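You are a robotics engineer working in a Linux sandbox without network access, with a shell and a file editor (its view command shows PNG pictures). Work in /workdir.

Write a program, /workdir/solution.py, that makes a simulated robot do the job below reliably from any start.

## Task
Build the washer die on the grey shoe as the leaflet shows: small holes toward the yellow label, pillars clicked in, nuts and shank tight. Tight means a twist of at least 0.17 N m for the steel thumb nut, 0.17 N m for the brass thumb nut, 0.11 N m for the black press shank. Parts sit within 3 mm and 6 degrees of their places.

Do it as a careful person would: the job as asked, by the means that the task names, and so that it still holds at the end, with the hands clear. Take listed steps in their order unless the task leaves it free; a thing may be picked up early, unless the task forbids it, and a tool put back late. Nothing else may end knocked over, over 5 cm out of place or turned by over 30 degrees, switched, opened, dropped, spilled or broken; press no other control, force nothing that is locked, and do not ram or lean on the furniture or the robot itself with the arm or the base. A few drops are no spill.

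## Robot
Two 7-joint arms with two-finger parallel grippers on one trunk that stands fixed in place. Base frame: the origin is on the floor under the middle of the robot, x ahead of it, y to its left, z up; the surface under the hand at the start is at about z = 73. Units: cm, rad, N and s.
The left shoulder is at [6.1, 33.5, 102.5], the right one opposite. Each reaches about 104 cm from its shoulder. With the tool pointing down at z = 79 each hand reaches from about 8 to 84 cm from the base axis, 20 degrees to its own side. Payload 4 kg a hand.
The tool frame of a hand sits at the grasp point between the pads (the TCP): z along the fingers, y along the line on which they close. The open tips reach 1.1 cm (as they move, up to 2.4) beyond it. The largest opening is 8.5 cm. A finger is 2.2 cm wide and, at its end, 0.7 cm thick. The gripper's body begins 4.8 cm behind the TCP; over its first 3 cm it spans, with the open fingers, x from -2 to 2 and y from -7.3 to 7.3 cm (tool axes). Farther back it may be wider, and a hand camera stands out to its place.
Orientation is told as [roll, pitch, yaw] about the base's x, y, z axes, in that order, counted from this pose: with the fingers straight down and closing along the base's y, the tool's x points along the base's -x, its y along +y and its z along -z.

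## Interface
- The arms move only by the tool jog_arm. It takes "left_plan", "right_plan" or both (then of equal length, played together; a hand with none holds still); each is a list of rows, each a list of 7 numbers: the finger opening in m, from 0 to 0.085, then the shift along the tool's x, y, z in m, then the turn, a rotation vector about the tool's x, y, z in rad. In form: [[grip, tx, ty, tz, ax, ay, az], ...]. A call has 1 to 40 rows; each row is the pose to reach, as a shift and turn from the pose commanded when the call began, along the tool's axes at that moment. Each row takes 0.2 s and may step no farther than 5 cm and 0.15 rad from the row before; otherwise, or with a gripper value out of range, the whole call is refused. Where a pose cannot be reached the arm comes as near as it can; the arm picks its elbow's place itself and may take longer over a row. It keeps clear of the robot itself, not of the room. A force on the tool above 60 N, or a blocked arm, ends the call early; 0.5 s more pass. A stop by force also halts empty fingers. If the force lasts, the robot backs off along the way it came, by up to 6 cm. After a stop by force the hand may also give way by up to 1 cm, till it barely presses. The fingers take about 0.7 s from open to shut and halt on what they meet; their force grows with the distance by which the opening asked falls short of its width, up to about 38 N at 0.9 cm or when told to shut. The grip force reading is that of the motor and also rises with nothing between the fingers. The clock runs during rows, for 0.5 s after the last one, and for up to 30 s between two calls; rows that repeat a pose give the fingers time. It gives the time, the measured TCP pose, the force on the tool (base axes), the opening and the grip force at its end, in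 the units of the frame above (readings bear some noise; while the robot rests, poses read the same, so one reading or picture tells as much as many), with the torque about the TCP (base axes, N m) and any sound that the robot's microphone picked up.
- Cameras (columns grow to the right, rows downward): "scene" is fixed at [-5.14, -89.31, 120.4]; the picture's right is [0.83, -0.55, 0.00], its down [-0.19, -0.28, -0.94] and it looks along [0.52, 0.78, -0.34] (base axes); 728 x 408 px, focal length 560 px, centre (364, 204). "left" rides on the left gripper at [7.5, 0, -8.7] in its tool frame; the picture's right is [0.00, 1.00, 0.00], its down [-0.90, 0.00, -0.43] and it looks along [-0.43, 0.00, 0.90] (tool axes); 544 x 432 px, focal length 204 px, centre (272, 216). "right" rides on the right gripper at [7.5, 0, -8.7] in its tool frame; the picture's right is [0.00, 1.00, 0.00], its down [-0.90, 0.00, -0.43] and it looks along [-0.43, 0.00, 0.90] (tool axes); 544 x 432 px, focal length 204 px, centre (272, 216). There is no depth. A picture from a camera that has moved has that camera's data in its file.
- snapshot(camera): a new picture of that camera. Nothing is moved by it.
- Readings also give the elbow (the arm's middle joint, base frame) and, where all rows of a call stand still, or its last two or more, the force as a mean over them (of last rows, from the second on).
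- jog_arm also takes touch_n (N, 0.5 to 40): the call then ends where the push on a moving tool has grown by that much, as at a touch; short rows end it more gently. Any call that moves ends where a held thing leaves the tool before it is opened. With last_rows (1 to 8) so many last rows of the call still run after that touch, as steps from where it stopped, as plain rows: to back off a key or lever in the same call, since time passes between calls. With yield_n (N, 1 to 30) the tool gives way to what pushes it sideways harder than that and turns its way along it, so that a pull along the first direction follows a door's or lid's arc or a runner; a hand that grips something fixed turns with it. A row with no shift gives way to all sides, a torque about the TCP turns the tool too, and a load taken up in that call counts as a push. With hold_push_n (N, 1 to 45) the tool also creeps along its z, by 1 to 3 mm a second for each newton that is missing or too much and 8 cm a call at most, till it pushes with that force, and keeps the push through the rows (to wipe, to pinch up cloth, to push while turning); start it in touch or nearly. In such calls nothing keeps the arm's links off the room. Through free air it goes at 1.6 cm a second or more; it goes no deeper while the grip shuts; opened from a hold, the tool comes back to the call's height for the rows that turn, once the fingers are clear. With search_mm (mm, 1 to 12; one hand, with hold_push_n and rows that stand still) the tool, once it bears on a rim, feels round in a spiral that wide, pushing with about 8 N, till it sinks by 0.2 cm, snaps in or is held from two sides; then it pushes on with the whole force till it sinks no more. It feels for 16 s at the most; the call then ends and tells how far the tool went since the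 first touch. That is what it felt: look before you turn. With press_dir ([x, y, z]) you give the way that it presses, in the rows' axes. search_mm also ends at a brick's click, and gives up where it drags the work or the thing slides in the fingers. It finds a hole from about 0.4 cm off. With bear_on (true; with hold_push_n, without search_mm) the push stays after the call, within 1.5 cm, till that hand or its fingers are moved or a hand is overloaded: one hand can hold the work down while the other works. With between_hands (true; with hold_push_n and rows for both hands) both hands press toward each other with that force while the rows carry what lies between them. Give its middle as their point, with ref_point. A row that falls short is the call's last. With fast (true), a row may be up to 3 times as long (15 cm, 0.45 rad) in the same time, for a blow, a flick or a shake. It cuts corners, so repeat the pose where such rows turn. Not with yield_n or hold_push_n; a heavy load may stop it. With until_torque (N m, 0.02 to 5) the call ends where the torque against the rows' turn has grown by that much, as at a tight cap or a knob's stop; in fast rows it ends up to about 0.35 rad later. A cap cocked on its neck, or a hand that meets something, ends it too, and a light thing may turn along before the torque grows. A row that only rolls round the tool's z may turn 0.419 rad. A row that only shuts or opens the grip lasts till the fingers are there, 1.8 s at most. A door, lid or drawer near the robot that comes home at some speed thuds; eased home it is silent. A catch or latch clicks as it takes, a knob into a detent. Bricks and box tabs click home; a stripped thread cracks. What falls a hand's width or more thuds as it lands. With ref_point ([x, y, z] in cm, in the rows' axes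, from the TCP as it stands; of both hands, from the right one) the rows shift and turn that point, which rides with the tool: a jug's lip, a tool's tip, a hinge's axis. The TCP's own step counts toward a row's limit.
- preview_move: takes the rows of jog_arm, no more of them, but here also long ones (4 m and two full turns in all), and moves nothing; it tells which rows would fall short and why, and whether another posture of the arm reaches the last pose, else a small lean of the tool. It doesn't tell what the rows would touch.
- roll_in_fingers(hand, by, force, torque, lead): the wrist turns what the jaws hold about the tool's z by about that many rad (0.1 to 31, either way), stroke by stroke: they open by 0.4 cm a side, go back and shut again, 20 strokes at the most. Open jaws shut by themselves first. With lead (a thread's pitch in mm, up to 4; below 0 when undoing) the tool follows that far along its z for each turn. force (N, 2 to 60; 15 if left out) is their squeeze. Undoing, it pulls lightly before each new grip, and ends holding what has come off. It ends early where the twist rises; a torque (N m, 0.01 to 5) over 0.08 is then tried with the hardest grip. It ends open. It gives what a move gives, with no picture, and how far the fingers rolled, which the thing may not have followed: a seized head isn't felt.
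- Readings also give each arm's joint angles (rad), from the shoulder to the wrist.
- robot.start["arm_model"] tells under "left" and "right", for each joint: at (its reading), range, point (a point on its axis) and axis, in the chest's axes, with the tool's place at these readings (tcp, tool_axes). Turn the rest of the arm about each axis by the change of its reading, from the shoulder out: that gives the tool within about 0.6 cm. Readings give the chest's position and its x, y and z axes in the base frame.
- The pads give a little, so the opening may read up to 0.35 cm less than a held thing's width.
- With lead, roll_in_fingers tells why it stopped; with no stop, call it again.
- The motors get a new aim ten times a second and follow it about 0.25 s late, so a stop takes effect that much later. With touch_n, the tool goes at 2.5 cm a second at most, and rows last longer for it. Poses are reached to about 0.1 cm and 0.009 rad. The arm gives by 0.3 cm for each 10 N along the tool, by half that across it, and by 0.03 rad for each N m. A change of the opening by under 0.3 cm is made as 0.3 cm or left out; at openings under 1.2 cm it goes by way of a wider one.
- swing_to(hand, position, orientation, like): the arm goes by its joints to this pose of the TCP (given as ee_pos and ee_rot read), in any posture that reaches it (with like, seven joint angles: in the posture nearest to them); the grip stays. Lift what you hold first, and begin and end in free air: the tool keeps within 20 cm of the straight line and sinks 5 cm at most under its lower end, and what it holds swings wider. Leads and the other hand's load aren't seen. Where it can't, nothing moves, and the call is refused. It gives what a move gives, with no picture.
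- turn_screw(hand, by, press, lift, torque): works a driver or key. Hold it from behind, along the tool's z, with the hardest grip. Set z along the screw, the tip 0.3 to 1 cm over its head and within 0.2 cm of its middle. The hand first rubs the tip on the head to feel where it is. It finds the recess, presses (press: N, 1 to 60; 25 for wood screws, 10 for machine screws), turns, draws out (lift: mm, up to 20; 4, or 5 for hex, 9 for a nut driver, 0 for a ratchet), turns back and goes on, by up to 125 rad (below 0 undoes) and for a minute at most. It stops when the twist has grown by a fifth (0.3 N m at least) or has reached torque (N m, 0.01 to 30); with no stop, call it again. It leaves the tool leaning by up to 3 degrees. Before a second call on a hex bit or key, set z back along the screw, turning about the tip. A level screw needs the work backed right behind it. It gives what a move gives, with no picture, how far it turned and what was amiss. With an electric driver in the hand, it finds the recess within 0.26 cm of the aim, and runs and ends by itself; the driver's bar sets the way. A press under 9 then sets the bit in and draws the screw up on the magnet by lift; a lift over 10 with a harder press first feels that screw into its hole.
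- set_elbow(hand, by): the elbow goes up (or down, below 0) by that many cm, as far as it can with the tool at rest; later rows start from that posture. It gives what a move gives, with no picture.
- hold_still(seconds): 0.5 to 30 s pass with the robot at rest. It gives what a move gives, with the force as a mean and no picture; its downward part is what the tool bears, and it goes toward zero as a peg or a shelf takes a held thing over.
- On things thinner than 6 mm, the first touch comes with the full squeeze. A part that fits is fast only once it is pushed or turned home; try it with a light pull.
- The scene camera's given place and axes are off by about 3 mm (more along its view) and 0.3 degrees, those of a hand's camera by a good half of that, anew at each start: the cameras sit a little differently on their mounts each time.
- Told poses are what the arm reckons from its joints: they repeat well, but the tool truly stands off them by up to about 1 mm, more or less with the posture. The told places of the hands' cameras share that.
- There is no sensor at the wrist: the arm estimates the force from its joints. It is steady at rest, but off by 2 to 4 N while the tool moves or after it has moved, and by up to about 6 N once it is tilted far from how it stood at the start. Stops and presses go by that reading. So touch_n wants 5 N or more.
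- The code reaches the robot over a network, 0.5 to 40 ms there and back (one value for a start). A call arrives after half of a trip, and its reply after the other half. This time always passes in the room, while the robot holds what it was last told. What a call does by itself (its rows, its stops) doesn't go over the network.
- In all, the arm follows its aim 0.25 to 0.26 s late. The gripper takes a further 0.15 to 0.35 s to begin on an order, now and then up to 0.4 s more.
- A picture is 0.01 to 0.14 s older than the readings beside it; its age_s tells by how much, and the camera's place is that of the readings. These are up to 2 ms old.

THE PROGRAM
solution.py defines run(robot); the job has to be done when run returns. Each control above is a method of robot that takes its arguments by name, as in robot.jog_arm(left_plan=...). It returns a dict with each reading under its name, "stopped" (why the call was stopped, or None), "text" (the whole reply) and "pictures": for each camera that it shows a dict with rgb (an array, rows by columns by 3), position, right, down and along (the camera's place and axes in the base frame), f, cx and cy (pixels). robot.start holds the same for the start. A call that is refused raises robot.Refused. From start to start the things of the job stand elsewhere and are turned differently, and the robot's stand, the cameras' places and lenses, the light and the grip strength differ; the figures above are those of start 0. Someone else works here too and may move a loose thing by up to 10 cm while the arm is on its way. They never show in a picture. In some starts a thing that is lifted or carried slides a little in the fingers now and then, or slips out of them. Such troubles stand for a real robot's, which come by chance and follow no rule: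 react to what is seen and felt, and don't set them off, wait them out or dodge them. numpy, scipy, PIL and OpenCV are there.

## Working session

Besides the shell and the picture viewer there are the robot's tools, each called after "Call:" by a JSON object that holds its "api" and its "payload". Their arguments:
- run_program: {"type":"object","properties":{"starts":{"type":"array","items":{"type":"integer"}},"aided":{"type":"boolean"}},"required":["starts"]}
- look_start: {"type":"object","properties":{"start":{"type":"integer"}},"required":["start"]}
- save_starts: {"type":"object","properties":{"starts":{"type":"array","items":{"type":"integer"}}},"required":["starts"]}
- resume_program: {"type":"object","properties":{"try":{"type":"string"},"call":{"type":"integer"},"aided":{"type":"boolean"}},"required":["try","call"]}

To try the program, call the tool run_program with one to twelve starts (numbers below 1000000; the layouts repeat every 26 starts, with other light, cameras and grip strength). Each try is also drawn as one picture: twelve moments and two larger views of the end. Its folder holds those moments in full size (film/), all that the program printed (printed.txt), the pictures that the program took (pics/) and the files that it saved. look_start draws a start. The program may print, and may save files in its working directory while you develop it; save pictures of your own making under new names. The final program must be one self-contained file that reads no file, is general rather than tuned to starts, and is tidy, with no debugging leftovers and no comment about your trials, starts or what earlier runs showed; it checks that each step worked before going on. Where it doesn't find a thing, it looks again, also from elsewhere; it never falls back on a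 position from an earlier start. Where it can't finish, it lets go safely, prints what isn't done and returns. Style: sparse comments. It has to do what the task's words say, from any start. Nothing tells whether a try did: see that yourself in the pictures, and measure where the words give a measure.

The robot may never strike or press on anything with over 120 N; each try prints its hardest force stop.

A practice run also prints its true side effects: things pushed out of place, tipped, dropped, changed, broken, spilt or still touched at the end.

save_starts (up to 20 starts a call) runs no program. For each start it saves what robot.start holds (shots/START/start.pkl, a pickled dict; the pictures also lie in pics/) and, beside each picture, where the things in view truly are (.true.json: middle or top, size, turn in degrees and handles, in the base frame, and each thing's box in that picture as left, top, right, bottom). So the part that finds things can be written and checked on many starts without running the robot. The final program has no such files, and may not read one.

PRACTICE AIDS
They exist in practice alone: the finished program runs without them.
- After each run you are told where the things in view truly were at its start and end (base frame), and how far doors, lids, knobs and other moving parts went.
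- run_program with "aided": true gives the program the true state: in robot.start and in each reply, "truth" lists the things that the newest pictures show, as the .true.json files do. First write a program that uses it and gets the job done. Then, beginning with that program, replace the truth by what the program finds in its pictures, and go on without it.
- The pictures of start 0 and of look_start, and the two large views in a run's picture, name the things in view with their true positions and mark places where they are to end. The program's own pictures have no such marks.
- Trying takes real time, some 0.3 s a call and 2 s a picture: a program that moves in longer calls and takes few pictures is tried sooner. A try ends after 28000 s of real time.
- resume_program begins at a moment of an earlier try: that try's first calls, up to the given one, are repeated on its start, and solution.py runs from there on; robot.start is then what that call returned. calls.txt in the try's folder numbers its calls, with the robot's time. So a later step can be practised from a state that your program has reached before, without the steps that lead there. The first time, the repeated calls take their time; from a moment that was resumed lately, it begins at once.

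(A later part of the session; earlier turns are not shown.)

```bash
cd /workdir && cat src/h_scene.py src/j_robot.py
```

```text
def clash(thing, others):
    """Whether the thing would reach into the table or into another thing."""
    p = thing.world(thing.solid.core)
    near = [o for o in others if o is not thing and o.distance(thing.middle, False) < thing.solid.radius]
    return p[:, 2].min() < TABLE - 0.3 or any(
        (o.distance(p) < -0.15).mean() > 0.08
        or (thing.distance(o.world(o.solid.core), thing.guided) < -0.1).mean() > 0.08 for o in near)


def rests(thing, others):
    """Whether the thing touches the table or other things on all sides of its middle."""
    p = thing.world(np.vstack([thing.solid.points, thing.solid.core]))
    touches = [p[p[:, 2] < TABLE + 0.4]]
    for other in others:
        if other.kind is not LEAFLET and other.distance(thing.middle, False) < thing.solid.radius + 0.4:
            q = other.world(other.solid.points)
            touches += [p[other.distance(p) < 0.4], q[thing.distance(q) < 0.4]]
    around = (np.vstack(touches) - thing.middle) @ np.array([R[0] for R in flat(45, 2 * PI)]).T
    return around.max(0, initial=-1).min() > -0.4


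def settle(thing, views, others, ground, dropped):
    """The best fit near this pose: flat on what is under it, or else tilted over an edge."""
    def rate(trial, penalty, *freedom):
        fit(trial, views, others, (4, 3, 2, 1.5), *freedom)
        trial.score = 0 if clash(trial, others) else likeness(trial, views, others) - penalty - unusual
        return trial

    views = nearest_views(views, thing.middle, 5)
    if thing.kind.round and not thing.level and thing.kind.height > 2:
        along = unit(thing.R[:, 2] * (1, 1, 0))
        for way, turns in ((np.cross(along, UP), (0,)), (along, (0,) if thing.kind.two_ended else (0, PI))):
            starts = [thing.tilted(UP * a).moved(way * by) for a in turns for by in (0, 0.5, -0.5, 1, -1)]
            if agreement(fit(thing.copy(), views, others, (4, 2)), views, others) > 0.08:
                thing = max((fit(t, views, others, (3, 2)) for t in starts), key=lambda t: agreement(t, views, others))
    unusual = 0 if thing.tilt < 1 or thing.kind in (SHANK, SPRING, *dropped) else 0.1
    outline = thing.world(thing.solid.points)
    foot, under = outline[:, 2].min(), ground.at(outline, 0.25)
    under = np.where(under < foot + 1.5, under, foot)
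    low, high = under.min(), under.max()
    trials = [rate(thing.copy(), 0)]
    if high - low > 0.3 and trials[0].score + clash(trials[0], others) > 0.1:
        other = thing.copy()
        other.t[2] += (high if high - foot > foot - low else low) - foot
        trials.append(rate(other, 0.03))
        axis = np.cross(unit(((under - under.mean()) @ (outline - thing.middle)) * (1, 1, 0)), UP)
        for angle in (0.3, 0.7) if thing.kind.height < 2 or not thing.level else ():
            tilted = thing.tilted(axis * min(angle, angle * 1.7 / thing.solid.radius))
            tilted.t[2] += low - tilted.world(thing.solid.points)[:, 2].min()
            rate(tilted, 0.06, (1, 1, 0.1), (0.05, 0.05, 0.2))
            if abs(tilted.tilt - thing.tilt) > 0.07:
                trials.append(tilted)
    return max(trials, key=lambda t: t.score)


def face_holes(thing, views, others):
    """A plate or its half-turned twin, whichever has its holes where the pictures do."""
    views = nearest_views(views, thing.middle, 5)
    twin = fit(thing.spun(PI), views, others, (2, 1.5))
    twin.score = thing.score + likeness(twin, views, others) - likeness(thing, views, others)
    return twin if twin.score > thing.score else thing


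class Scene:
    """What is known to be on the table."""

    def __init__(self):
        self.things, self.refuted = [], []
        self.dropped = {}  # kinds that may have fallen over, with where they were last
        self.shoe = self.board = None

    def of(self, kind):
        return [t for t in self.things if t.kind is kind]

    def missing(self, kinds=PLATES + ROUNDS):
        return [k for k in kinds if len(self.of(k)) < k.count]

    def loose(self):
        return [t for t in self.things if t.kind in PLATES + ROUNDS and not t.fitted]

    def others(self, *things):
        return [t for t in self.things if t not in things]

    def refute(self, thing):
        """Drops a thing; a find of its kind at that place counts for less from now on."""
        self.things = self.others(thing)
        self.refuted.append(thing)

    def doubts(self, thing):
        return [t for t in self.refuted if t.kind is thing.kind and np.linalg.norm(t.middle - thing.middle) < 1]

    def find_fixtures(self, plan, mounts):
        """Finds the shoe, the board and the leaflet, and with them the cameras' mounts."""
        def best(found):
            for thing in found:
                views = nearest_views(plan.views, thing.t, 8)
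                fit(thing, views, reaches=(6, 4, 3, 2))
                singly = sorted(agreement(fit(thing.copy(), [v], reaches=(6, 4, 3, 2)), [v]) for v in views)
                thing.score = sum(singly[-3:]) / 3
            return max((t for t in found if t.score > 0.28), key=lambda t: t.score, default=None)

        plan.explain([])
        self.shoe = best(plan.matches(SHOE, flat(3), 3))
        self.board = best(plan.matches(BOARD, flat(3, 2 * PI), 3))
        if self.shoe is None or self.board is None:
            return False
        self.things = [self.shoe, self.board]
        calibrate(self.things, plan.views, mounts)
        return self.find_leaflet(plan.views) and self.face_label(plan.views)

    def find_leaflet(self, views):
        behind = Plan(views, (self.shoe.t[0] + 12, AREA[0][1]), (min(114, self.shoe.t[0] + 42), AREA[1][1]), 2)
        leaning = [rot_z(a) @ rot_y(LEAFLET_LEAN) for a in np.radians(np.arange(-25, 26))]
        found = [fit(thing, views, (), (8, 5, 3, 2)) for thing in behind.matches(LEAFLET, leaning, 12)]
        for thing in found:
            thing.score = agreement(thing, views, self.things)
        self.things += sorted(found, key=lambda t: -t.score)[:1]
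        return bool(found)

    def face_label(self, views):
        """Turns the shoe's model so that the label is on its -y side."""
        yellow = []
        for side in (-1, 1):
            face = self.shoe.world(np.array([(x, 4.5 * side, z) for x in range(-4, 5) for z in (0.6, 1.1, 1.6)]))
            facing = [v for v in views if side * unit(self.shoe.local(v.eye) - (0, 4.5 * side, 1))[1] > 0.25]
            yellow.append(tint(face, nearest_views(facing, face[13], 4))[1])
        if yellow[1] > yellow[0]:
            self.shoe.R = self.shoe.R @ rot_z(PI)
        return max(yellow) > 0.25

    def find(self, plan, earlier=(), least=0.3):
        """Adds the missing parts that the plan shows, the plain poses first; gives all candidates."""
        def candidates(kinds, attitudes, count, first=0):
            plan.explain(self.things)
            return [settle(thing, plan.views, self.things, plan.relief, self.dropped)
                    for kind in self.missing(kinds) for group in attitudes(kind)
                    for thing in shortlist(plan.matches(kind, group, 15 * count), plan.views, count)[first:]]

        found = []
        for x in (-10.5, -5.5) if self.missing([PILLAR]) else ():
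            pillar = Thing(PILLAR, np.eye(3), self.board.world(vec(x, RACK_Y, RACK_FLOOR)))
            views = nearest_views(plan.views, pillar.middle, 5)
            pillar.score = likeness(fit(pillar, views, self.things, shift=(0.1, 0.1, 0)), views, self.things)
            self.accept([pillar], 0.45)
            found.append(pillar)
        plan.explain(self.things)
        for thing in (t for t in earlier if not t.level or t.kind in self.dropped):
            views = nearest_views(plan.views, thing.middle, 4)
            fit(thing, views, self.things, shift=(0.3, 0.3, 0.1), spin=(0.05, 0.05, 0.2))
            thing.score = likeness(thing, views, self.things) - (0.02 if thing.kind in self.dropped else 0.08)
            found.append(thing)
        if self.missing(PLATES):
            found += [face_holes(t, plan.views, self.things) for t in candidates(PLATES, plain, 4)]
            self.accept(found, 0.4)
        if self.missing(ROUNDS):
< truncated lines 216-240 >
...        close = nearest_views(views, trial.middle, 4)
            fit(trial, close, self.things, (8, 5, 3, 2, 1.5), (1, 1, 1), (0.3, 0.3, 0.3))
            if (trial.guided or rests(trial, self.things)) and not clash(trial, self.things):
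                trial.score = likeness(trial, close, self.things) - 0.02
                found.append(trial)
        log('  fallen', sorted(found, key=lambda t: -t.score)[:3])  #DBG
        mark_known(views, [])
        return found

    def find_seated(self, places, views):
        """Candidates for a part that has dropped into one of these places; a sunk ring shows only its bore."""
        for thing in places:
            thing.guided, flush, close = True, thing.kind in RINGS, nearest_views(views, thing.middle, 4)
            mark_known(close, self.things * flush)
            fit(thing, close, self.things, (3, 2, 1.5), (0.03, 0.03, 0.15), (0, 0, 0))
            thing.score = likeness(thing, close, self.things) + (0.08 if flush else -0.08)
        log('  seated?', places)  #DBG
        mark_known(views, [])
        return places

    def accept(self, found, least):
        def worth(thing):
            return thing.score - 0.1 * len(self.doubts(thing))

        for thing in sorted(found, key=lambda t: -worth(t)):
            if worth(thing) > least and thing not in self.things and self.missing([thing.kind]):
                if not clash(thing, self.things):
                    self.things.append(thing)


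# ---------------------------------------------------------------- moving and looking

class Worker:
    """Moves the arms clear of the known things and keeps the scene up to date."""

    def __init__(self, robot):
        self.arms = [Arm(robot, 'left'), Arm(robot, 'right')]
        self.active = None
        self.scene = Scene()

    def use(self, arm):
        if self.active not in (None, arm):
            self.park(self.active)
        self.active = arm

    def park(self, arm):
        self.go(arm, vec(34, 46 * arm.kin.sign, 100), tool_axes(arm.kin.sign))

    def outline(self, arm, width=0.0):
        """Points on the hand and its load, in the tool's frame."""
        points = np.vstack(hand_points(round(max(arm.width, arm.grip, width), 1)))[::2]
        if arm.load:
            part = arm.load.part(np.zeros(3), np.eye(3))
            edges = part.world(part.solid.points)
            points = np.vstack([points, edges, edges - arm.load.slack * arm.axes[2]])
        return points

    def shortfall(self, points, p, R, gap):
        """How much higher these points of a tool have to be to keep a gap over everything."""
        world = points @ R.T + p
        return max(0.0, (Relief(self.scene.things).at(world, 0.6) + gap - world[:, 2]).max())

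    def open_hand(self, arm, width=OPEN):
        """Sets the empty fingers, first rising as far as they need for it."""
        if abs(arm.width - width) > 0.5:
            points = np.vstack([self.outline(arm), self.outline(arm, width)])
            rise = self.shortfall(points, arm.pos, arm.axes, 0.6)
            if rise:
                arm.lift(rise + 0.2)
            arm.fingers(width)

    def go(self, arm, p, R):
        """Rises, swings over and comes down, no higher than is needed to clear everything."""
        points, relief = self.outline(arm), Relief(self.scene.things)
        unseen = [k for k in self.scene.missing() if not (arm.load and arm.load.kind is k)]
        levels = [z for z in (3.5, 7.2, 12.7, 17, 24) if all(z > k.height + 1.5 for k in unseen)]

        def raised(p, R, level):
            rise = max(0, level - p[2] - (points @ R[2]).min())
            higher = p + np.outer(np.linspace(rise, 0, 9), UP)
            return next((q for q in higher if arm.kin.reaches(q, R, stretch)), p)

        def clearance(q0, legs):
            gap = np.inf
            for _, _, q1 in legs:
                for share in np.linspace(0, 1, 3 + int(np.abs(q1 - q0).max() / 0.06)):
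                    tcp, tool = arm.kin.forward(q0 + share * (q1 - q0))[:2]
                    world = points @ tool.T + tcp
                    gap = min(gap, (world[:, 2] - relief.at(world, 1.0)).min())
                q0 = q1
            return gap

        def drawn_in(p, R, q, by, level):
            """A stop nearer to the shoulder, where a stretched arm can rise higher."""
            p = raised(p + by * unit((arm.kin.shoulder - p) * (1, 1, 0)), R, level)
            return p, R, arm.kin.polish(arm.kin.polish(q, p, R), p, R)

        best = 0.3, None, None
        for inset, level, via in itertools.product((0, 9, 18), TABLE + vec(*levels), (False, True)):
            stretch = 0.8 * bool(inset)
            start, end = raised(arm.aim, arm.aim_axes, level), raised(p, R, level)
            q0, q1 = arm.kin.polish(arm.joints, start, arm.aim_axes), arm.kin.posture(end, R, arm.joints, stretch)[0]
            if q1 is None:
                continue
            ends = (start, arm.aim_axes, q0), (end, R, arm.kin.polish(q1, end, R))
            a, b = (drawn_in(*stop, inset, level) if inset and np.hypot(*(stop[0] - arm.kin.shoulder)[:2]) > 55
                    else stop for stop in ends)
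            q = (a[2] + b[2]) / 2
            inner = [a] * (a is not ends[0]) + [drawn_in((a[0] + b[0]) / 2, arm.kin.forward(q)[1], q, 8, level + 2)] * via
            inner += [b] * (b is not ends[1])
            if not all(arm.kin.reaches(*stop[:2], stretch) and arm.kin.within(stop[2]) for stop in inner):
                continue
            stops = [ends[0], *inner, ends[1]]
            legs = [leg for a, b in zip(stops, stops[1:]) for leg in arm.legs(a[0], a[2], *b)]
            gap = clearance(q0, legs)
            if gap > best[0] + 0.1 * bool(best[2]):
                best = gap, start, legs
            if gap > 1.3:
                break
        _, start, legs = best
        if legs is None:
            raise Trouble(f'no clear way for the {arm.side} arm')
        if start[2] > arm.aim[2] + 0.2:
            arm.lift(start[2] - arm.pos[2], 3)
        for leg in legs:
            arm.swing(*leg)
        if arm.aim[2] > p[2] + 0.2:
            arm.move(p, step=3)

    def viewpoint(self, arm, point, distance, headings, relief):
        """The best clear pose from which the arm's camera looks down on a point: cost, place, axes."""
        options = []
        for heading, lean in itertools.product(headings, (0, -0.25, -0.5, -0.8, 0.25, 0.5)):
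            R = tool_axes(heading, lean)
            ray = R @ vec(-0.34, 0, 0.94)
            p = point - distance * ray - R @ CAMERA
            if arm.kin.reaches(p + UP, R):
                options.append((abs(lean) + 3 * (1 + ray[2]), p, R))
        best = np.inf, None, None
        for cost, p, R in sorted(options, key=lambda o: o[0]):
            world = np.vstack(hand_points(OPEN)) @ R.T + p
            if cost < best[0] and (world[:, 2] - relief.at(world, 1.5)).min() > 1.8:
                cost += 0.2 * arm.kin.posture(p, R, arm.joints)[1]
                best = min(best, (cost, p, R), key=lambda o: o[0])
        return best

    def look_at(self, point, distance=19, arms=None, heading=None):
        """A picture of a point, if possible from about this heading; None if no arm gets there."""
        relief = Relief(self.scene.things)
        headings = SPINS[::2] if heading is None else heading + vec(0, -0.5, 0.5)
        for reach in (distance, distance + 6, distance + 13):
            options = [(*self.viewpoint(arm, point, reach, headings, relief), arm)
                       for arm in arms or self.arms]
            cost, p, R, arm = min(options, key=lambda o: o[0] + 0.35 * (o[3] is not self.active))
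            if p is not None:
                try:
                    self.use(arm)
                    self.open_hand(arm)
                    self.go(arm, p, R)
                    return arm.look()
                except Trouble as trouble:
                    log('look failed', trouble)  #DBG
                    continue
        return None

    def look_round(self, point, count, distance=19):
        """Pictures of a point from several sides."""
        views = [self.look_at(point, distance)]
        first = 0 if views[0] is None else np.arctan2(*(point - views[0].eye)[1::-1])
        for turn_by in (1.8, -1.8, PI):
            if sum(v is not None for v in views) < count:
                views.append(self.look_at(point, distance, heading=first + turn_by))
        return [v for v in views if v is not None]

    def overview(self, height):
        """Pictures of the near table, taken from higher than anything on it."""
        views = []
        for arm in self.arms:
            self.park(arm)
        for arm in self.arms:
            self.use(arm)
            self.open_hand(arm)
            sign = arm.kin.sign
            rows = [(35, 0, (46, 30, 14, -2)), (52, sign * PI / 2, (-14, 1, 16, 31, 46)), (61, 0, (46, 32, 18, 6))]
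            for x, yaw, ys in rows:
                R = tool_axes(yaw)
                for y in ys:
                    p = vec(x, sign * y - 2, height) - R @ CAMERA
                    if arm.kin.posture(p, R)[0] is not None:
                        self.go(arm, p, R)
                        views.append(arm.look())
        return views

    def survey(self):
        scene, mounts = self.scene, [arm.mount for arm in self.arms]
        views = []
        for height in (102, 110):
            views += self.overview(height)
            if scene.find_fixtures(Plan(views, *AREA), mounts):
                break
        else:
            raise Stuck('the shoe with its label, or the board, was not found')
        log('fixtures', scene.things)  #DBG
        for arm in self.arms[::-1]:
            side = scene.shoe.middle + (0, -3 * arm.kin.sign, 0)
            views += [self.look_at(side, 27, [arm], a * arm.kin.sign) for a in (0, PI / 2, PI, -PI / 2)]
        views += self.far_side()
        views = [v for v in views if v is not None]
        calibrate([scene.shoe, scene.board], views, mounts)
        found = scene.find(Plan(views, *AREA))
        calibrate([t for t in scene.things if t.level and t.score > 0.55 or t is scene.shoe], views, mounts)
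        log('mounts', np.round(mounts, 4).tolist(), scene.shoe)  #DBG
        self.make_sure(views, found)
        return views

    def far_side(self):
        relief, views = Relief(self.scene.things), []
        for x, ys in ((78, (48, 32, 16, 0, -16, -32, -48)), (91, (-48, -32, -16, 0, 16, 32, 48))):
            for y in ys:
                around = vec(x, y, 0) + np.array([(0, 0, 0), (-6, 0, 0), (0, 6, 0), (0, -6, 0)])
                clear = around[relief.at(around, 2.0) < TABLE + 3]
                if len(clear):
                    views.append(self.look_at(clear[0] + UP * TABLE, 31))
        return views

    def make_sure(self, views, found, known=(), area=AREA, least=0.3):
        """Looks closely at faint new finds and at the likeliest places of what is missing."""
        scene, seen = self.scene, []
        for _ in range(3):
            faint = [t for t in scene.loose() if t.score < 0.47 and t not in known]
            for kind in scene.missing():
                likely = [t for t in found if t.kind is kind and t.score > 0.12 and not clash(t, scene.things)]
                faint += sorted(likely, key=lambda t: -t.score)[:2]
            log('faint', faint, 'missing', [k.name for k in scene.missing()])  #DBG
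            fresh = []
            for thing in faint:
                if all(np.linalg.norm(thing.middle - p) > 4 for p in seen):
                    seen.append(thing.middle)
                    fresh += self.look_round(thing.middle, 2, 21)
            if not fresh:
                return
            views += fresh
            scene.things = scene.others(*faint)
            found = scene.find(Plan(views, *area), faint, least)

    def search(self, near, kind, seats):
        """Looks for a part that is not where it was: round that place and in its seats, then everywhere."""
        scene, views, near = self.scene, [], vec(*near[:2], TABLE + 1)
        scene.dropped[kind] = near
        ring = [near + 11 * R[0] for R in flat(72, 2 * PI)]
        for span, least in ((15, 0.32), (24, 0.3), (200, 0.2)):
            if span == 15:
                views += self.look_round(near, 3, 27)
                if seats and np.linalg.norm(near - scene.shoe.t) < 20:
                    views += self.look_round(np.mean([seat.pose(scene.shoe).middle for seat in seats], axis=0), 2, 21)
            elif span == 24:
                views += [self.look_at(np.clip(p, (28, -56, 0), (96, 54, 99)), 28) for p in ring]
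            else:
                views += self.overview(104) + self.far_side()
            views = [v for v in views if v is not None]
            area = np.maximum(near[:2] - span, AREA[0]), np.minimum(near[:2] + span, AREA[1])
            self.forget_moved(views)
            known = list(scene.things)
            found = scene.find(Plan(views, *area))
            if not any(t.kind is kind and t.score > 0.55 for t in scene.others(*known)):
                scene.things = [t for t in scene.things if t in known or t.kind is not kind]
                found += scene.find_fallen(kind, views, *area, [t for seat in seats for t in seat.cocked(scene.shoe)])
                seated = scene.find_seated([seat.pose(scene.shoe, seat.catch) for seat in seats], views)
                scene.accept([t for t in found + seated if t.kind is kind], least)
                known += seated
            log('search', span, scene.others(*known), 'missing', [k.name for k in scene.missing()])  #DBG
            self.make_sure(views, [t for t in found if t.score > least - 0.1], known, area, least)
            if not scene.missing([kind]):
                return

    def forget_moved(self, views, keep=None):
        """Follows loose things that were nudged; drops and gives those that close pictures no longer show."""
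        gone, things = [], self.scene.things
        for thing in self.scene.loose():
            close = [v for v in nearest_views(views, thing.middle, 3) if np.linalg.norm(v.eye - thing.middle) < 33
                     and len(seen_edges(thing, v, things)[0]) > 0.8 * len(thing.solid.edges(thing.local(v.eye))[0])]
            if close and thing is not keep:
                stayed = fit(thing.copy(), close, things, (3, 2), (0.3, 0.3, 0))
                nudged = fit(thing.copy(), close, things, (10, 8, 5, 3, 2))
                score = agreement(stayed, close, things)
                if likeness(nudged, close, things) > max(0.45, score + 0.2):
                    log('nudged', thing, nudged)  #DBG
                    thing.R, thing.t = nudged.R, nudged.t
                elif score < min(0.17, 0.25 * thing.score):
                    gone.append(thing)
        self.scene.things = self.scene.others(*gone)
        self.scene.dropped.update((t.kind, t.middle) for t in gone)
        if gone:  #DBG
            log('gone', gone)  #DBG
        return gone
```

```bash
cd /workdir && cat src/k_plan.py
```

```text
# ---------------------------------------------------------------- planning

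@dataclasses.dataclass(eq=False)
class Seat:
    """A part's place in the shoe's frame, and how the part gets there."""

    kind: Kind
    x: float
    y: float
    z: float
    entry: float  # how far over its place the part first meets the work
    base: Kind = SHOE  # what it is lined up with
    rim: float = 0.0  # a surface that the fingers must stay above
    catch: float = 0.0  # how far over its place a thread or a snap holds it up
    push: float = 0.0
    torque: float = 0.0
    pitch: float = 1.25
    thing: Thing = None
    proud: float = 0.0
    tight: bool = False
    done: bool = False
    fell_in: bool = False

    def pose(self, shoe, above=0.0):
        return Thing(self.kind, shoe.R, shoe.world(vec(self.x, self.y, self.z + above)))

    def cocked(self, shoe):
        """Poses of a part that is caught askew on its way in."""
        if not self.kind.round:
            return [self.pose(shoe, above).tilted(shoe.R[:, 1] * angle)
                    for above in np.arange(0.6, self.entry + 0.5, 0.6) for angle in (-0.06, 0, 0.06)]
        axes = [R[0] for R in flat(30, 2 * PI)]
        if self.kind in RINGS:
            return [self.pose(shoe, 0.6).tilted(angle * axis) for axis in axes for angle in (0.55, PI / 2)]
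        foot = self.pose(shoe, self.entry - 0.3).t
        return [Thing(self.kind, turn(angle * axis), foot) for axis in axes for angle in (0.12, 0.24, 0.36)]

    def fill(self, shoe, above=0.0):
        """Takes the part as being here; a plate or a threaded part may stand that far above."""
        self.proud = above if above > 0.25 and (self.torque or not self.kind.round) else 0.0
        self.thing = self.pose(shoe, self.proud)
        self.thing.fitted = True
        return self.thing

    def takes(self, thing, shoe):
        """Whether a part lies in this seat, or so that a push will put it there."""
        place = self.pose(shoe)
        off, R = place.local(thing.middle) - thing.solid.middle, place.R.T @ thing.R
        upright = (abs(R[2, 2]) if self.kind.two_ended else R[2, 2]) > 0.99
        in_line = self.kind.round or (abs(R[0, 0]) if self.kind is TOP else R[0, 0]) > 0.99
        low = -0.3 < off[2] < (0.8 if self.push else self.catch + 0.3 if self.kind.round else self.entry - 0.4)
        return thing.kind is self.kind and upright and in_line and low and np.hypot(*off[:2]) < 0.25

    def stop(self, grasp):
        """How far over its place the part has to be let go."""
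        return max(0.0, self.rim + 0.12 - self.z - grasp.low)


def leaflet_steps():
    def both(kind, x, *args, **options):
        return [Seat(kind, side * x, 0, *args, **options) for side in (1, -1)]

    return [[Seat(DIE, 0, 0, 2.2, 3.1)],
            [Seat(LARGE_RING, 0, LARGE_Y, 2.2, 1.2, DIE, rim=3.4, push=12)],
            [Seat(SMALL_RING, 0, SMALL_Y, 2.2, 1.2, DIE, rim=3.4, push=12)],
            [Seat(STRIPPER, 0, 0, 3.4, 1.9)],
            both(STEEL_NUT, STUD_X, 4.4, 1.0, catch=0.75, torque=0.17),
            both(PILLAR, PILLAR_X, 0.6, 1.6, catch=0.13, push=45),
            both(SPRING, PILLAR_X, 2.2, 8.4),
            both(BUSH, PILLAR_X, 6.2, 4.4),
            [Seat(HOLDER, 0, 0, 6.8, 3.35)],
            [Seat(LARGE_PUNCH, 0, LARGE_Y, 3.9, 4.1, HOLDER, rim=8.0, push=8)],
            [Seat(SMALL_PUNCH, 0, SMALL_Y, 3.9, 4.1, HOLDER, rim=8.0, push=8)],
            [Seat(SPACER, 0, 0, 8.0, 3.0, HOLDER)],
            [Seat(TOP, 0, 0, 8.8, 2.2, HOLDER)],
            both(BRASS_NUT, STUD_X, 10.0, 1.0, TOP, catch=0.75, torque=0.17),
            [Seat(SHANK, 0, 0, 9.08, 0.92, TOP, catch=0.47, torque=0.11, pitch=1.5)]]


@dataclasses.dataclass
class Move:
    cost: float
    arm: Arm
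    grasp: Grasp
    thing: Thing
    stance: Thing
    play: float
    target: Thing
    release: float
    seat: Seat = None


@dataclasses.dataclass
class Touch:
    """How the finger tips bear on a part, and how far they draw it along."""

    cost: float
    arm: Arm
    thing: Thing
    p: np.ndarray
    R: np.ndarray
    shift: np.ndarray
    width: float


LOOK_RISE = 6.5
PICK_PLAY = (1.8, 1.1, 0.6)
RELEASE_PLAY = (0.9, 0.5)


class Planner(Worker):
    """Chooses which arm takes which part, how, and where to."""

    def __init__(self, robot):
        super().__init__(robot)
        self.shunned = []

    def plan_fitting(self, thing, seat):
        """The best way to take a part straight to its seat; None if there is none."""
        relief, best = Relief(self.scene.others(thing)), None
        sources, targets = stances(thing), stances(seat.pose(self.scene.shoe))
        for grasp in grasps(thing.kind):
            stop = seat.stop(grasp)
            if best and grasp.cost > best.cost - 0.3:
                break
            if abs(grasp.slant) > thing.kind.slant or stop > min(1.4, seat.entry - 0.35):
                continue
            if seat.torque and (grasp.across or grasp.low < 0.3):
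                continue
            above = [t.moved(UP * stop) for t in targets]
            for arm in self.arms:
                rise = seat.entry + grasp.hover - stop
                there, target, release = best_stance(arm, grasp, above, relief, rise, RELEASE_PLAY)
                if target is not None:
                    target = target.moved(-UP * stop)
                    here, stance, play = best_stance(arm, grasp, sources, relief, LOOK_RISE, PICK_PLAY)
                    cost = grasp.cost + here + there + 0.2 * (arm is not self.active)
                    if stance is not None and (best is None or cost < best.cost):
                        best = Move(cost, arm, grasp, thing, stance, play, target, release, seat)
        return best

    def free_spots(self, thing, takers):
        """Roomy places on the table that these arms reach from straight above, the handiest first."""
        grid = np.stack(np.meshgrid(np.arange(34, 64, 2.0), np.arange(-40, 41, 2.0), [TABLE]), -1).reshape(-1, 3)
        space = np.min([np.minimum.reduce([t.distance(grid + UP * h, False) for h in (0.5, 2.5)])
                        for t in self.scene.others(thing)], axis=0) - (0 if thing.kind.round else thing.solid.radius - 3)
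        reach = np.min([np.linalg.norm((grid - arm.kin.shoulder)[:, :2], axis=1) for arm in takers], axis=0)
        cost = 3 * np.maximum(0, 9 - space) + 0.1 * np.linalg.norm(grid - thing.middle, axis=1)
        cost += 0.1 * np.linalg.norm(grid - self.scene.shoe.t, axis=1) + np.maximum(0, reach - 60)
        good = (space > 3.5) & (reach < 66)
        spots = []
        for spot in grid[good][np.argsort(cost[good])]:
            if all(np.linalg.norm(spot - s) > 7 for s in spots + self.shunned):
                spots.append(spot)
        return spots[:5]

    def plan_setting(self, thing, takers):
        """The best way to stand a part on a free spot, or else to lay it there."""
        relief, kind = Relief(self.scene.others(thing)), thing.kind
        spots = self.free_spots(thing, takers)
        ways = [(thing, flat(15, 2 * PI))]
        if kind.round and thing.tilt > 1:
            ways.append((thing, [R @ rot_y(PI / 2) @ rot_z(a) for R in flat(30, 2 * PI) if R[0, 0] < -0.4
                                 for a in (0, PI)]))
        elif not thing.level:
            ways += [(thing.righted(share), ways[0][1]) for share in (0.35, 0.7, 1)]
        ways += [(thing.moved(UP * shallower), ways[0][1]) for shallower in (0.2, 0.45)]
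        for source, attitudes in ways:
            best, sources = None, stances(source)
            for grasp, arm in itertools.product(grasps(kind), self.arms):
                if best and grasp.cost > best.cost - 1.0:
                    break
                here, stance, play = best_stance(arm, grasp, sources, relief, LOOK_RISE, PICK_PLAY)
                if stance is not None:
                    there, target, release = self.best_spot(arm, grasp, thing, attitudes, spots, relief)
                    cost = grasp.cost + here + there
                    if target is not None and (best is None or cost < best.cost):
                        best = Move(cost, arm, grasp, thing, stance, play, target, release)
            if best:
                return best
        return None

    def best_spot(self, arm, grasp, thing, attitudes, spots, relief):
        """Where and how a part is best let go; a squat one may be, a little above the table."""
        kind = thing.kind
        above = np.clip(0.15 - grasp.low, 0, 0.55) if kind.squat and attitudes[0][2, 2] > 0.999 else 0
        for n, spot in enumerate(spots):
            poses = [Thing(kind, R, spot + UP * (above - (kind.solid.points @ R[2]).min())) for R in attitudes]
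            poses = poses if kind.round else [t for t in poses if not clash(t, self.scene.others(thing))]
            cost, target, release = best_stance(arm, grasp, poses, relief, 4, RELEASE_PLAY)
            if target is not None:
                return cost + 0.3 * n + 3 * above, target, release
        return np.inf, None, 0

    def plan_touch(self, thing, shift, attitudes, x=0.0, width=0.0):
        """The best way to bear on a part's top, x from its middle, while it moves by shift; None if there is none."""
        nearest = min(self.arms, key=lambda a: np.linalg.norm(a.kin.shoulder - thing.t))
        way = [(share * shift, Relief(self.scene.others(thing) + [thing.moved(share * shift)])) for share in (0, 0.5, 1)]
        top, options = thing.world(vec(x, 0, thing.kind.height)), []
        if thing.tilt > 1:
            top = vec(*thing.middle[:2], 2 * thing.middle[2] - thing.world(thing.solid.points)[:, 2].min())
        for R in attitudes:
            p = top - R @ vec(-1.1 * np.sign(R[2, 0].round(2)), 0, tip_length(width))
            if all(room(p + by + UP * 0.3, R, (width,), relief) for by, relief in way):
                for arm in self.arms:
                    cost = sum(arm.kin.posture(q, R, arm.joints)[1] for q in (p + UP * 2, p + shift))
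                    cost += 3 * (arm is not nearest) + 5 * abs(R[2, 0])
                    options.append(Touch(cost, arm, thing, p, R, shift, width))
        return min((o for o in options if o.cost < np.inf), key=lambda o: o.cost, default=None)

    def plan_sliding(self, thing):
        """The shortest free slide of a plate or a lying part to where the fingers can take it."""
        relief, outline = Relief(self.scene.others(thing)), thing.world(thing.solid.points)
        lengthwise, anyhow = ([tool_axes(yaw, lean) for lean in (0, 0.35, 0.7) for yaw in yaws]
                              for yaws in (thing.yaw + vec(PI / 2, -PI / 2), SPINS[::2]))
        ways = [(anyhow, 2.3 * (thing.kind in (DIE, STRIPPER, SPACER)), 0)]  # the tips keep clear of the large holes
        ways = ways if thing.kind.round else [(lengthwise, 0, 3.4)] + ways
        holds = [grasp for grasp in grasps(thing.kind) if (abs(grasp.slant) > 1.5) == thing.kind.round][:8]
        for distance in (2.5, 4.5, 7, 11):
            options = []
            for shift in (distance * R[0] for R in flat(30, 2 * PI)):
                swept = np.vstack([outline + share * shift for share in np.linspace(0.1, 1, 8)])
                if (relief.at(swept) < swept[:, 2] + 0.2).all() and swept[:, 0].min() > 32:
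                    options += [(best_stance(arm, grasp, stances(thing.moved(shift)), relief, LOOK_RISE,
                                             PICK_PLAY[:2])[0] + grasp.cost, shift)
                                for arm in self.arms for grasp in holds]
            for way, (cost, shift) in itertools.product(ways, sorted(options, key=lambda o: o[0])[:8]):
                if cost < np.inf and (touch := self.plan_touch(thing, shift, *way)):
                    return touch
        return None

    def in_the_way(self, thing, seat):
        """A loose part that lies on this one or on its seat."""
        seated = seat.pose(self.scene.shoe)
        for other in self.scene.loose():
            p = other.world(other.solid.points)
            for below in (thing, seated) if other is not thing else ():
                flat_p = np.c_[p[:, :2], np.full(len(p), below.middle[2])]
                over = below.distance(flat_p, False) < (0.3 if below is seated else -0.1)
                if over.any() and (p[over, 2].min() > below.middle[2] if below is thing else p[:, 2].max() > seated.t[2]):
                    return other
        return None

    def next_move(self, seats):
        """Fits a part if that can be done in one go, else moves it, or what hinders it, to a free spot."""
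        things = [t for t in self.scene.loose() if t.kind is seats[0].kind]
        blocker = self.in_the_way(things[0], seats[0])
        if blocker is None or len(things) > 1:
            direct = [self.plan_fitting(t, s) for t in things for s in seats
                      if t.level and self.in_the_way(t, s) is None]
            if any(direct):
                return min(filter(None, direct), key=lambda m: m.cost)
        if blocker:
            return self.plan_setting(blocker, self.arms) or self.plan_freeing(blocker, seats[0])
        over = seats[0].pose(self.scene.shoe).t + UP * (seats[0].entry + seats[0].kind.hold + 5)
        takers = [arm for arm in self.arms if arm.kin.reaches(over, DOWN)] or self.arms
        moves = [self.plan_setting(t, takers) for t in things]
        if any(moves):
            return min(filter(None, moves), key=lambda m: m.cost)
        return self.plan_freeing(things[0], seats[0])

    def plan_freeing(self, thing, seat):
        """Makes room for the fingers by sliding the part, or by taking a neighbour away."""
        if (thing.tilt > 1) == thing.kind.round and (touch := self.plan_sliding(thing)):
            return touch
        near = sorted(self.scene.loose(), key=lambda t: t.distance(thing.middle, False))
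        near = [t for t in near if t is not thing and t.score < 1 and t.distance(thing.middle, False) < 12]
        return next(filter(None, (self.plan_setting(t, self.arms) for t in near[:3]
                                  if not self.in_the_way(t, seat))), None)
```

```bash
cd /workdir && cat src/d_arm.py | sed -n 95,244p; cat src/z_dbg.py; cat resume.txt; ls runs | tail -30
```

```text
    """A part is not where it was thought to be."""

    def __init__(self, why, kind, near):
        super().__init__(f'the {kind.name} {why}')
        self.kind, self.near = kind, near


class Stuck(Exception):
    """The job cannot go on."""


class Arm:
    """One arm. aim and aim_axes follow the commanded pose, pos and axes the measured one."""

    GIVE = 0.085  # cm for each N

    def __init__(self, robot, side):
        self.robot, self.side = robot, side
        self.kin = Kinematics(robot.start, side)
        self.mount = np.zeros(6)
        self.grip, self.load, self.clicks = OPEN, None, 0
        self.read(robot.start)
        self.aim, self.aim_axes = self.pos.copy(), self.axes.copy()

    def read(self, reply):
        def get(key):
            return np.array(reply[f'{self.side}_{key}'], float)
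        self.pos, self.joints, self.width = get('ee_pos'), get('joint angles'), float(get('width'))
        self.axes = Rotation.from_euler('xyz', get('ee_rot')).as_matrix() @ DOWN
        self.stopped, self.text = reply['stopped'], reply['text']
        self.extra = get('force'), get('ft_torque'), float(get('finger_force')), reply['time']  #DBG

    def call(self, name, p, R, **args):
        """Makes a call that is meant to end at a pose."""
        before = self.pos
        try:
            self.read(getattr(self.robot, name)(**args))
        except self.robot.Refused as refusal:
            log('refused', refusal)  #DBG
            raise Trouble(f'the {self.side} arm cannot go there: {refusal}') from None
        trace(self, name, args)  #DBG
        self.clicks += 'snap' in self.text or 'click' in self.text
        way = unit(p - self.aim)
        self.aim, self.aim_axes = p, R
        if self.stopped:
            self.aim = p + way * ((self.pos - p) @ way)
            self.catch_up(0.4)
        if self.load and self.width < self.load.width - 0.6:
            kind, self.load = self.load.kind, None
            raise Lost('slipped out', kind, (before + self.pos) / 2)

    def catch_up(self, slack=0.2):
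        """In free air the measured pose tells where the commanded one is."""
        self.aim = np.where(np.abs(self.pos - self.aim) > slack, self.pos, self.aim)
        if np.abs(self.axes - self.aim_axes).max() > 0.03:
            self.aim_axes = self.axes

    def follow(self, poses, **options):
        """Runs one row for each pose; True if nothing stopped it."""
        rows = [[self.grip / 100, *((p - self.aim) @ self.aim_axes / 100).tolist(),
                 *Rotation.from_matrix(self.aim_axes.T @ R).as_rotvec().tolist()] for p, R in poses]
        self.call('jog_arm', *poses[-1], **{self.side + '_plan': rows}, **options)
        return not self.stopped

    def move(self, p=None, R=None, grip=None, step=2.0, rest=0, **options):
        p = self.aim if p is None else np.array(p, float)
        R = self.aim_axes if R is None else R
        self.grip = self.grip if grip is None else float(np.clip(grip, 0, OPEN))
        shift, spin = p - self.aim, Rotation.from_matrix(R @ self.aim_axes.T).as_rotvec()
        n = int(min(40 - rest, np.ceil(max(np.linalg.norm(shift) / step, np.linalg.norm(spin) / 0.1, 0.1))))
        shares = [k / n for k in range(1, n + 1)] + [1] * rest
        return self.follow([(self.aim + s * shift, turn(s * spin) @ self.aim_axes) for s in shares], **options)

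    def lift(self, by, step=2.0):
        self.move(vec(*self.aim[:2], self.pos[2] + by), step=step)
        self.catch_up()

    def lower(self, z, step=0.25, force=6):
        """Goes down to a height; False if it meets something, felt twice at the same place."""
        last = None
        for _ in range(5):
            if self.move(vec(*self.aim[:2], z), step=step, touch_n=force) or self.pos[2] < z + 0.08:
                return True
            if last is not None and self.pos[2] > last - 0.15:
                break
            last = self.pos[2]
        return False

    def ease(self):
        """Stops pushing on whatever holds the tool off its aim."""
        off = self.pos - self.aim
        if np.abs(off).max() > 0.13:
            self.move(self.pos - np.clip(off, -0.06, 0.06), step=0.3)

    def fingers(self, width):
        self.move(grip=width, rest=1)

    def swing(self, p, R, q, splits=2):
        """Goes by the joints; a long or refused way is taken in halves."""
        if not splits or np.abs(q - self.joints).max() < 2.6:
            try:
                rpy = Rotation.from_matrix(R @ DOWN).as_euler('xyz')
                self.call('swing_to', p, R, hand=self.side, position=p.tolist(), orientation=rpy.tolist(),
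                          like=q.tolist())
            except Trouble as trouble:
                if not splits or isinstance(trouble, Lost):
                    raise
            else:
                self.catch_up(0.3)
                if np.linalg.norm(self.pos - p) > 1.0:
                    raise Trouble(f'the {self.side} arm was stopped on its way')
                return
        half = (self.joints + q) / 2
        self.swing(*self.kin.forward(half)[:2], half, splits - 1)
        self.swing(p, R, q, splits - 1)

    def legs(self, p0, q0, p1, R1, q1, depth=3):
        """Splits a swing into as many legs as keep the tool near the straight line."""
        tcp, tool = self.kin.forward((q0 + q1) / 2)[:2]
        middle = (p0 + p1) / 2
        off = tcp - middle
        if depth == 0 or (-0.8 < off[2] < 3 and np.linalg.norm(off) < 6):
            return [(p1, R1, q1)]
        q = self.kin.polish((q0 + q1) / 2, middle, tool)
        if np.linalg.norm(self.kin.forward(q)[0] - middle) > 0.3 or not self.kin.within(q):
            return [(p1, R1, q1)]
        return self.legs(p0, q0, middle, tool, q, depth - 1) + self.legs(middle, q, p1, R1, q1, depth - 1)

    def press(self, force, shift=0.0):
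        """Presses down with a force, and keeps it up over a level shift."""
        self.move(self.aim + shift, step=0.3, rest=7, hold_push_n=force, press_dir=(-UP @ self.aim_axes).tolist())
        self.aim = vec(*self.aim[:2], self.pos[2] - self.GIVE * force)

    def roll(self, by, **options):
        """Turns what is between the fingers; gives how far they rolled."""
        self.call('roll_in_fingers', self.aim, self.aim_axes, hand=self.side, by=by, **options)
        self.grip, self.aim, self.aim_axes = self.width, self.pos, self.axes
        told = re.search(r'fingers rolled: (-?[\d.]+)', self.text)
        return abs(float(told.group(1))) if told else 0.0

    def look(self):
        reply = self.robot.snapshot(camera=self.side)
        picture = reply['pictures'][self.side]
        rows, columns = np.indices(np.shape(picture['rgb'])[:2])
        fingers = (rows > 240) & (np.abs(columns - picture['cx']) > 8 * self.width - 1)
        view = View(picture, self.mount, fingers | (rows > 345))
        note_view(self, view, reply)  #DBG
        return view


import os, pickle, time
np.set_printoptions(precision=2, suppress=True, linewidth=170)
_RUN = os.path.basename(os.path.dirname(os.getcwd())) == 'runs'
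_LOG = open('log.txt', 'w') if _RUN else None
_T0 = time.time()
def log(*a, **k):
    print(*[round(float(x), 2) if isinstance(x, (float, np.floating)) else x for x in a], file=_LOG, flush=True, **k)
_N = [0]
_NOTES = []
def trace(arm, name, args):
    _N[0] += 1
    extra = [l for l in arm.text.split('\n') if not l.startswith(('left_', 'right_', 'chest', 'time', 'left j', 'right j'))]
    log(f'    #{_N[0]} {time.time()-_T0:.0f}s', arm.side[0], name[:5], {k: v for k, v in args.items() if k in ('touch_n', 'hold_push_n', 'search_mm', 'by', 'torque', 'lead')} or '', arm.pos, 'F', arm.extra[0], 'T', arm.extra[1], 'w', arm.width, 't', round(arm.extra[3]), ' | '.join(extra).replace('the force on the tool changed by as much as was asked; the commanded pose now lies on the row\'s line, as far along as the tool got', 'touch'))
def note_view(arm, view, reply):
    picture = reply['pictures'][arm.side]
    _N[0] += 1
    view.n = _N[0]
    log(f'    #{_N[0]} look', arm.side, view.eye)
    _dump(('view', _N[0], arm.side, arm.width, {k: v for k, v in picture.items() if k != 'rgb'}, reply.get('truth'), arm.pos, arm.axes))
def _dump(x):
    if _RUN:
        with open('notes.pkl', 'ab') as f: pickle.dump(x, f)
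def _pack(t): return (t.kind.name, t.R, t.t, t.score, t.fitted)
def note(what, arm, x):
    held = _pack(arm.load.part(arm.pos, arm.axes)) if arm.load else None
    thing = x if isinstance(x, Thing) else x[1] if isinstance(x, tuple) else None
    _dump((what, _N[0], arm.side, arm.pos, arm.axes, arm.mount.copy(), held, thing and _pack(thing), [_pack(t) for t in _JOB[0].scene.things] if _JOB else []))
_JOB = []
def checkpoint(job):
    _JOB[:] = [job]
    log('  checkpoint', _N[0], 'rss', resource.getrusage(0).ru_maxrss // 1024)
    _dump(('state', _N[0], [_pack(t) for t in job.scene.things], [a.mount.copy() for a in job.arms], [[(s.thing is not None, s.done) for s in step] for step in job.steps], job.active and job.active.side, [(a.aim, a.aim_axes, a.grip, a.clicks, a.load and dict(vars(a.load), kind=a.load.kind.name)) for a in job.arms], [(p, k.name) for p, k in job.lost]))
def read_notes(folder):
    out = []
    with open(f'{folder}/notes.pkl', 'rb') as f:
        while True:
            try: out.append(pickle.load(f))
            except EOFError: return out
_K = {k.name: k for k in PLATES + ROUNDS + (SHOE, BOARD, LEAFLET)}
def unpack(x):
    t = Thing(_K[x[0]], x[1], x[2]); t.score, t.fitted = x[3:5]
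    return t
def restore(job):
    _JOB[:] = [job]
    if job.arms[0].robot.start['time'] < 1: return False
    folder, n = open('/workdir/resume.txt').read().split()
    _, _N[0], things, mounts, done, side, arms, lost = [x for x in read_notes(f'/workdir/runs/{folder}') if x[0] == 'state' and x[1] == int(n)][0]
    job.scene.things = [unpack(t) for t in things]; job.scene.shoe, job.scene.board = job.scene.things[:2]
    job.lost = [(p, _K[k]) for p, k in lost]
    for a, m, st in zip(job.arms, mounts, arms):
        a.mount += m; a.aim, a.aim_axes, a.grip, a.clicks = st[:4]
        if st[4]:
            a.load = Grasp.__new__(Grasp); vars(a.load).update(st[4], kind=_K[st[4]['kind']])
        if a.side == side: job.active = a
    fitted = [t for t in job.scene.things if t.fitted]
    for step, d in zip(job.steps, done):
        for s, (x, s.done) in zip(step, d):
            if x: s.thing = min((t for t in fitted if t.kind is s.kind), key=lambda t: np.linalg.norm(t.t - s.pose(job.scene.shoe).t))
    return True
_survey = Worker.survey
Worker.survey = lambda job: restore(job) or _survey(job)
import resource
_START = int(os.getcwd().split('start')[-1]) if _RUN else -1
_DROPS = {0: [DIE, LARGE_RING, SMALL_RING, STRIPPER, STEEL_NUT], 3: [PILLAR, SPRING, BUSH], 7: [HOLDER, LARGE_PUNCH, SMALL_PUNCH], 9: [SPACER, TOP, BRASS_NUT, SHANK]}.get(_START, [])
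def forced_drop(arm, seat):
    if seat.kind in _DROPS:
        _DROPS.remove(seat.kind); log('FORCED DROP', seat.kind.name)
        g = np.random.default_rng(_START + _N[0]); load = arm.load
        arm.move(arm.aim + np.r_[g.normal(0, 0.8, 2), 0.5], rest=1)
        arm.move(grip=arm.width + 1.0, rest=3); arm.move(grip=0, rest=3)
020_start44 334
015_start24
017_start15
018_start22
019_start22
020_start25
020_start26
020_start28
020_start33
020_start34
020_start39
020_start41
020_start44
020_start45
020_start46
020_start48
020_start50
021_start44
022_start44
024_start27
024_start29
024_start30
024_start31
024_start32
024_start35
024_start36
024_start37
024_start38
024_start40
024_start70
024_start76
```

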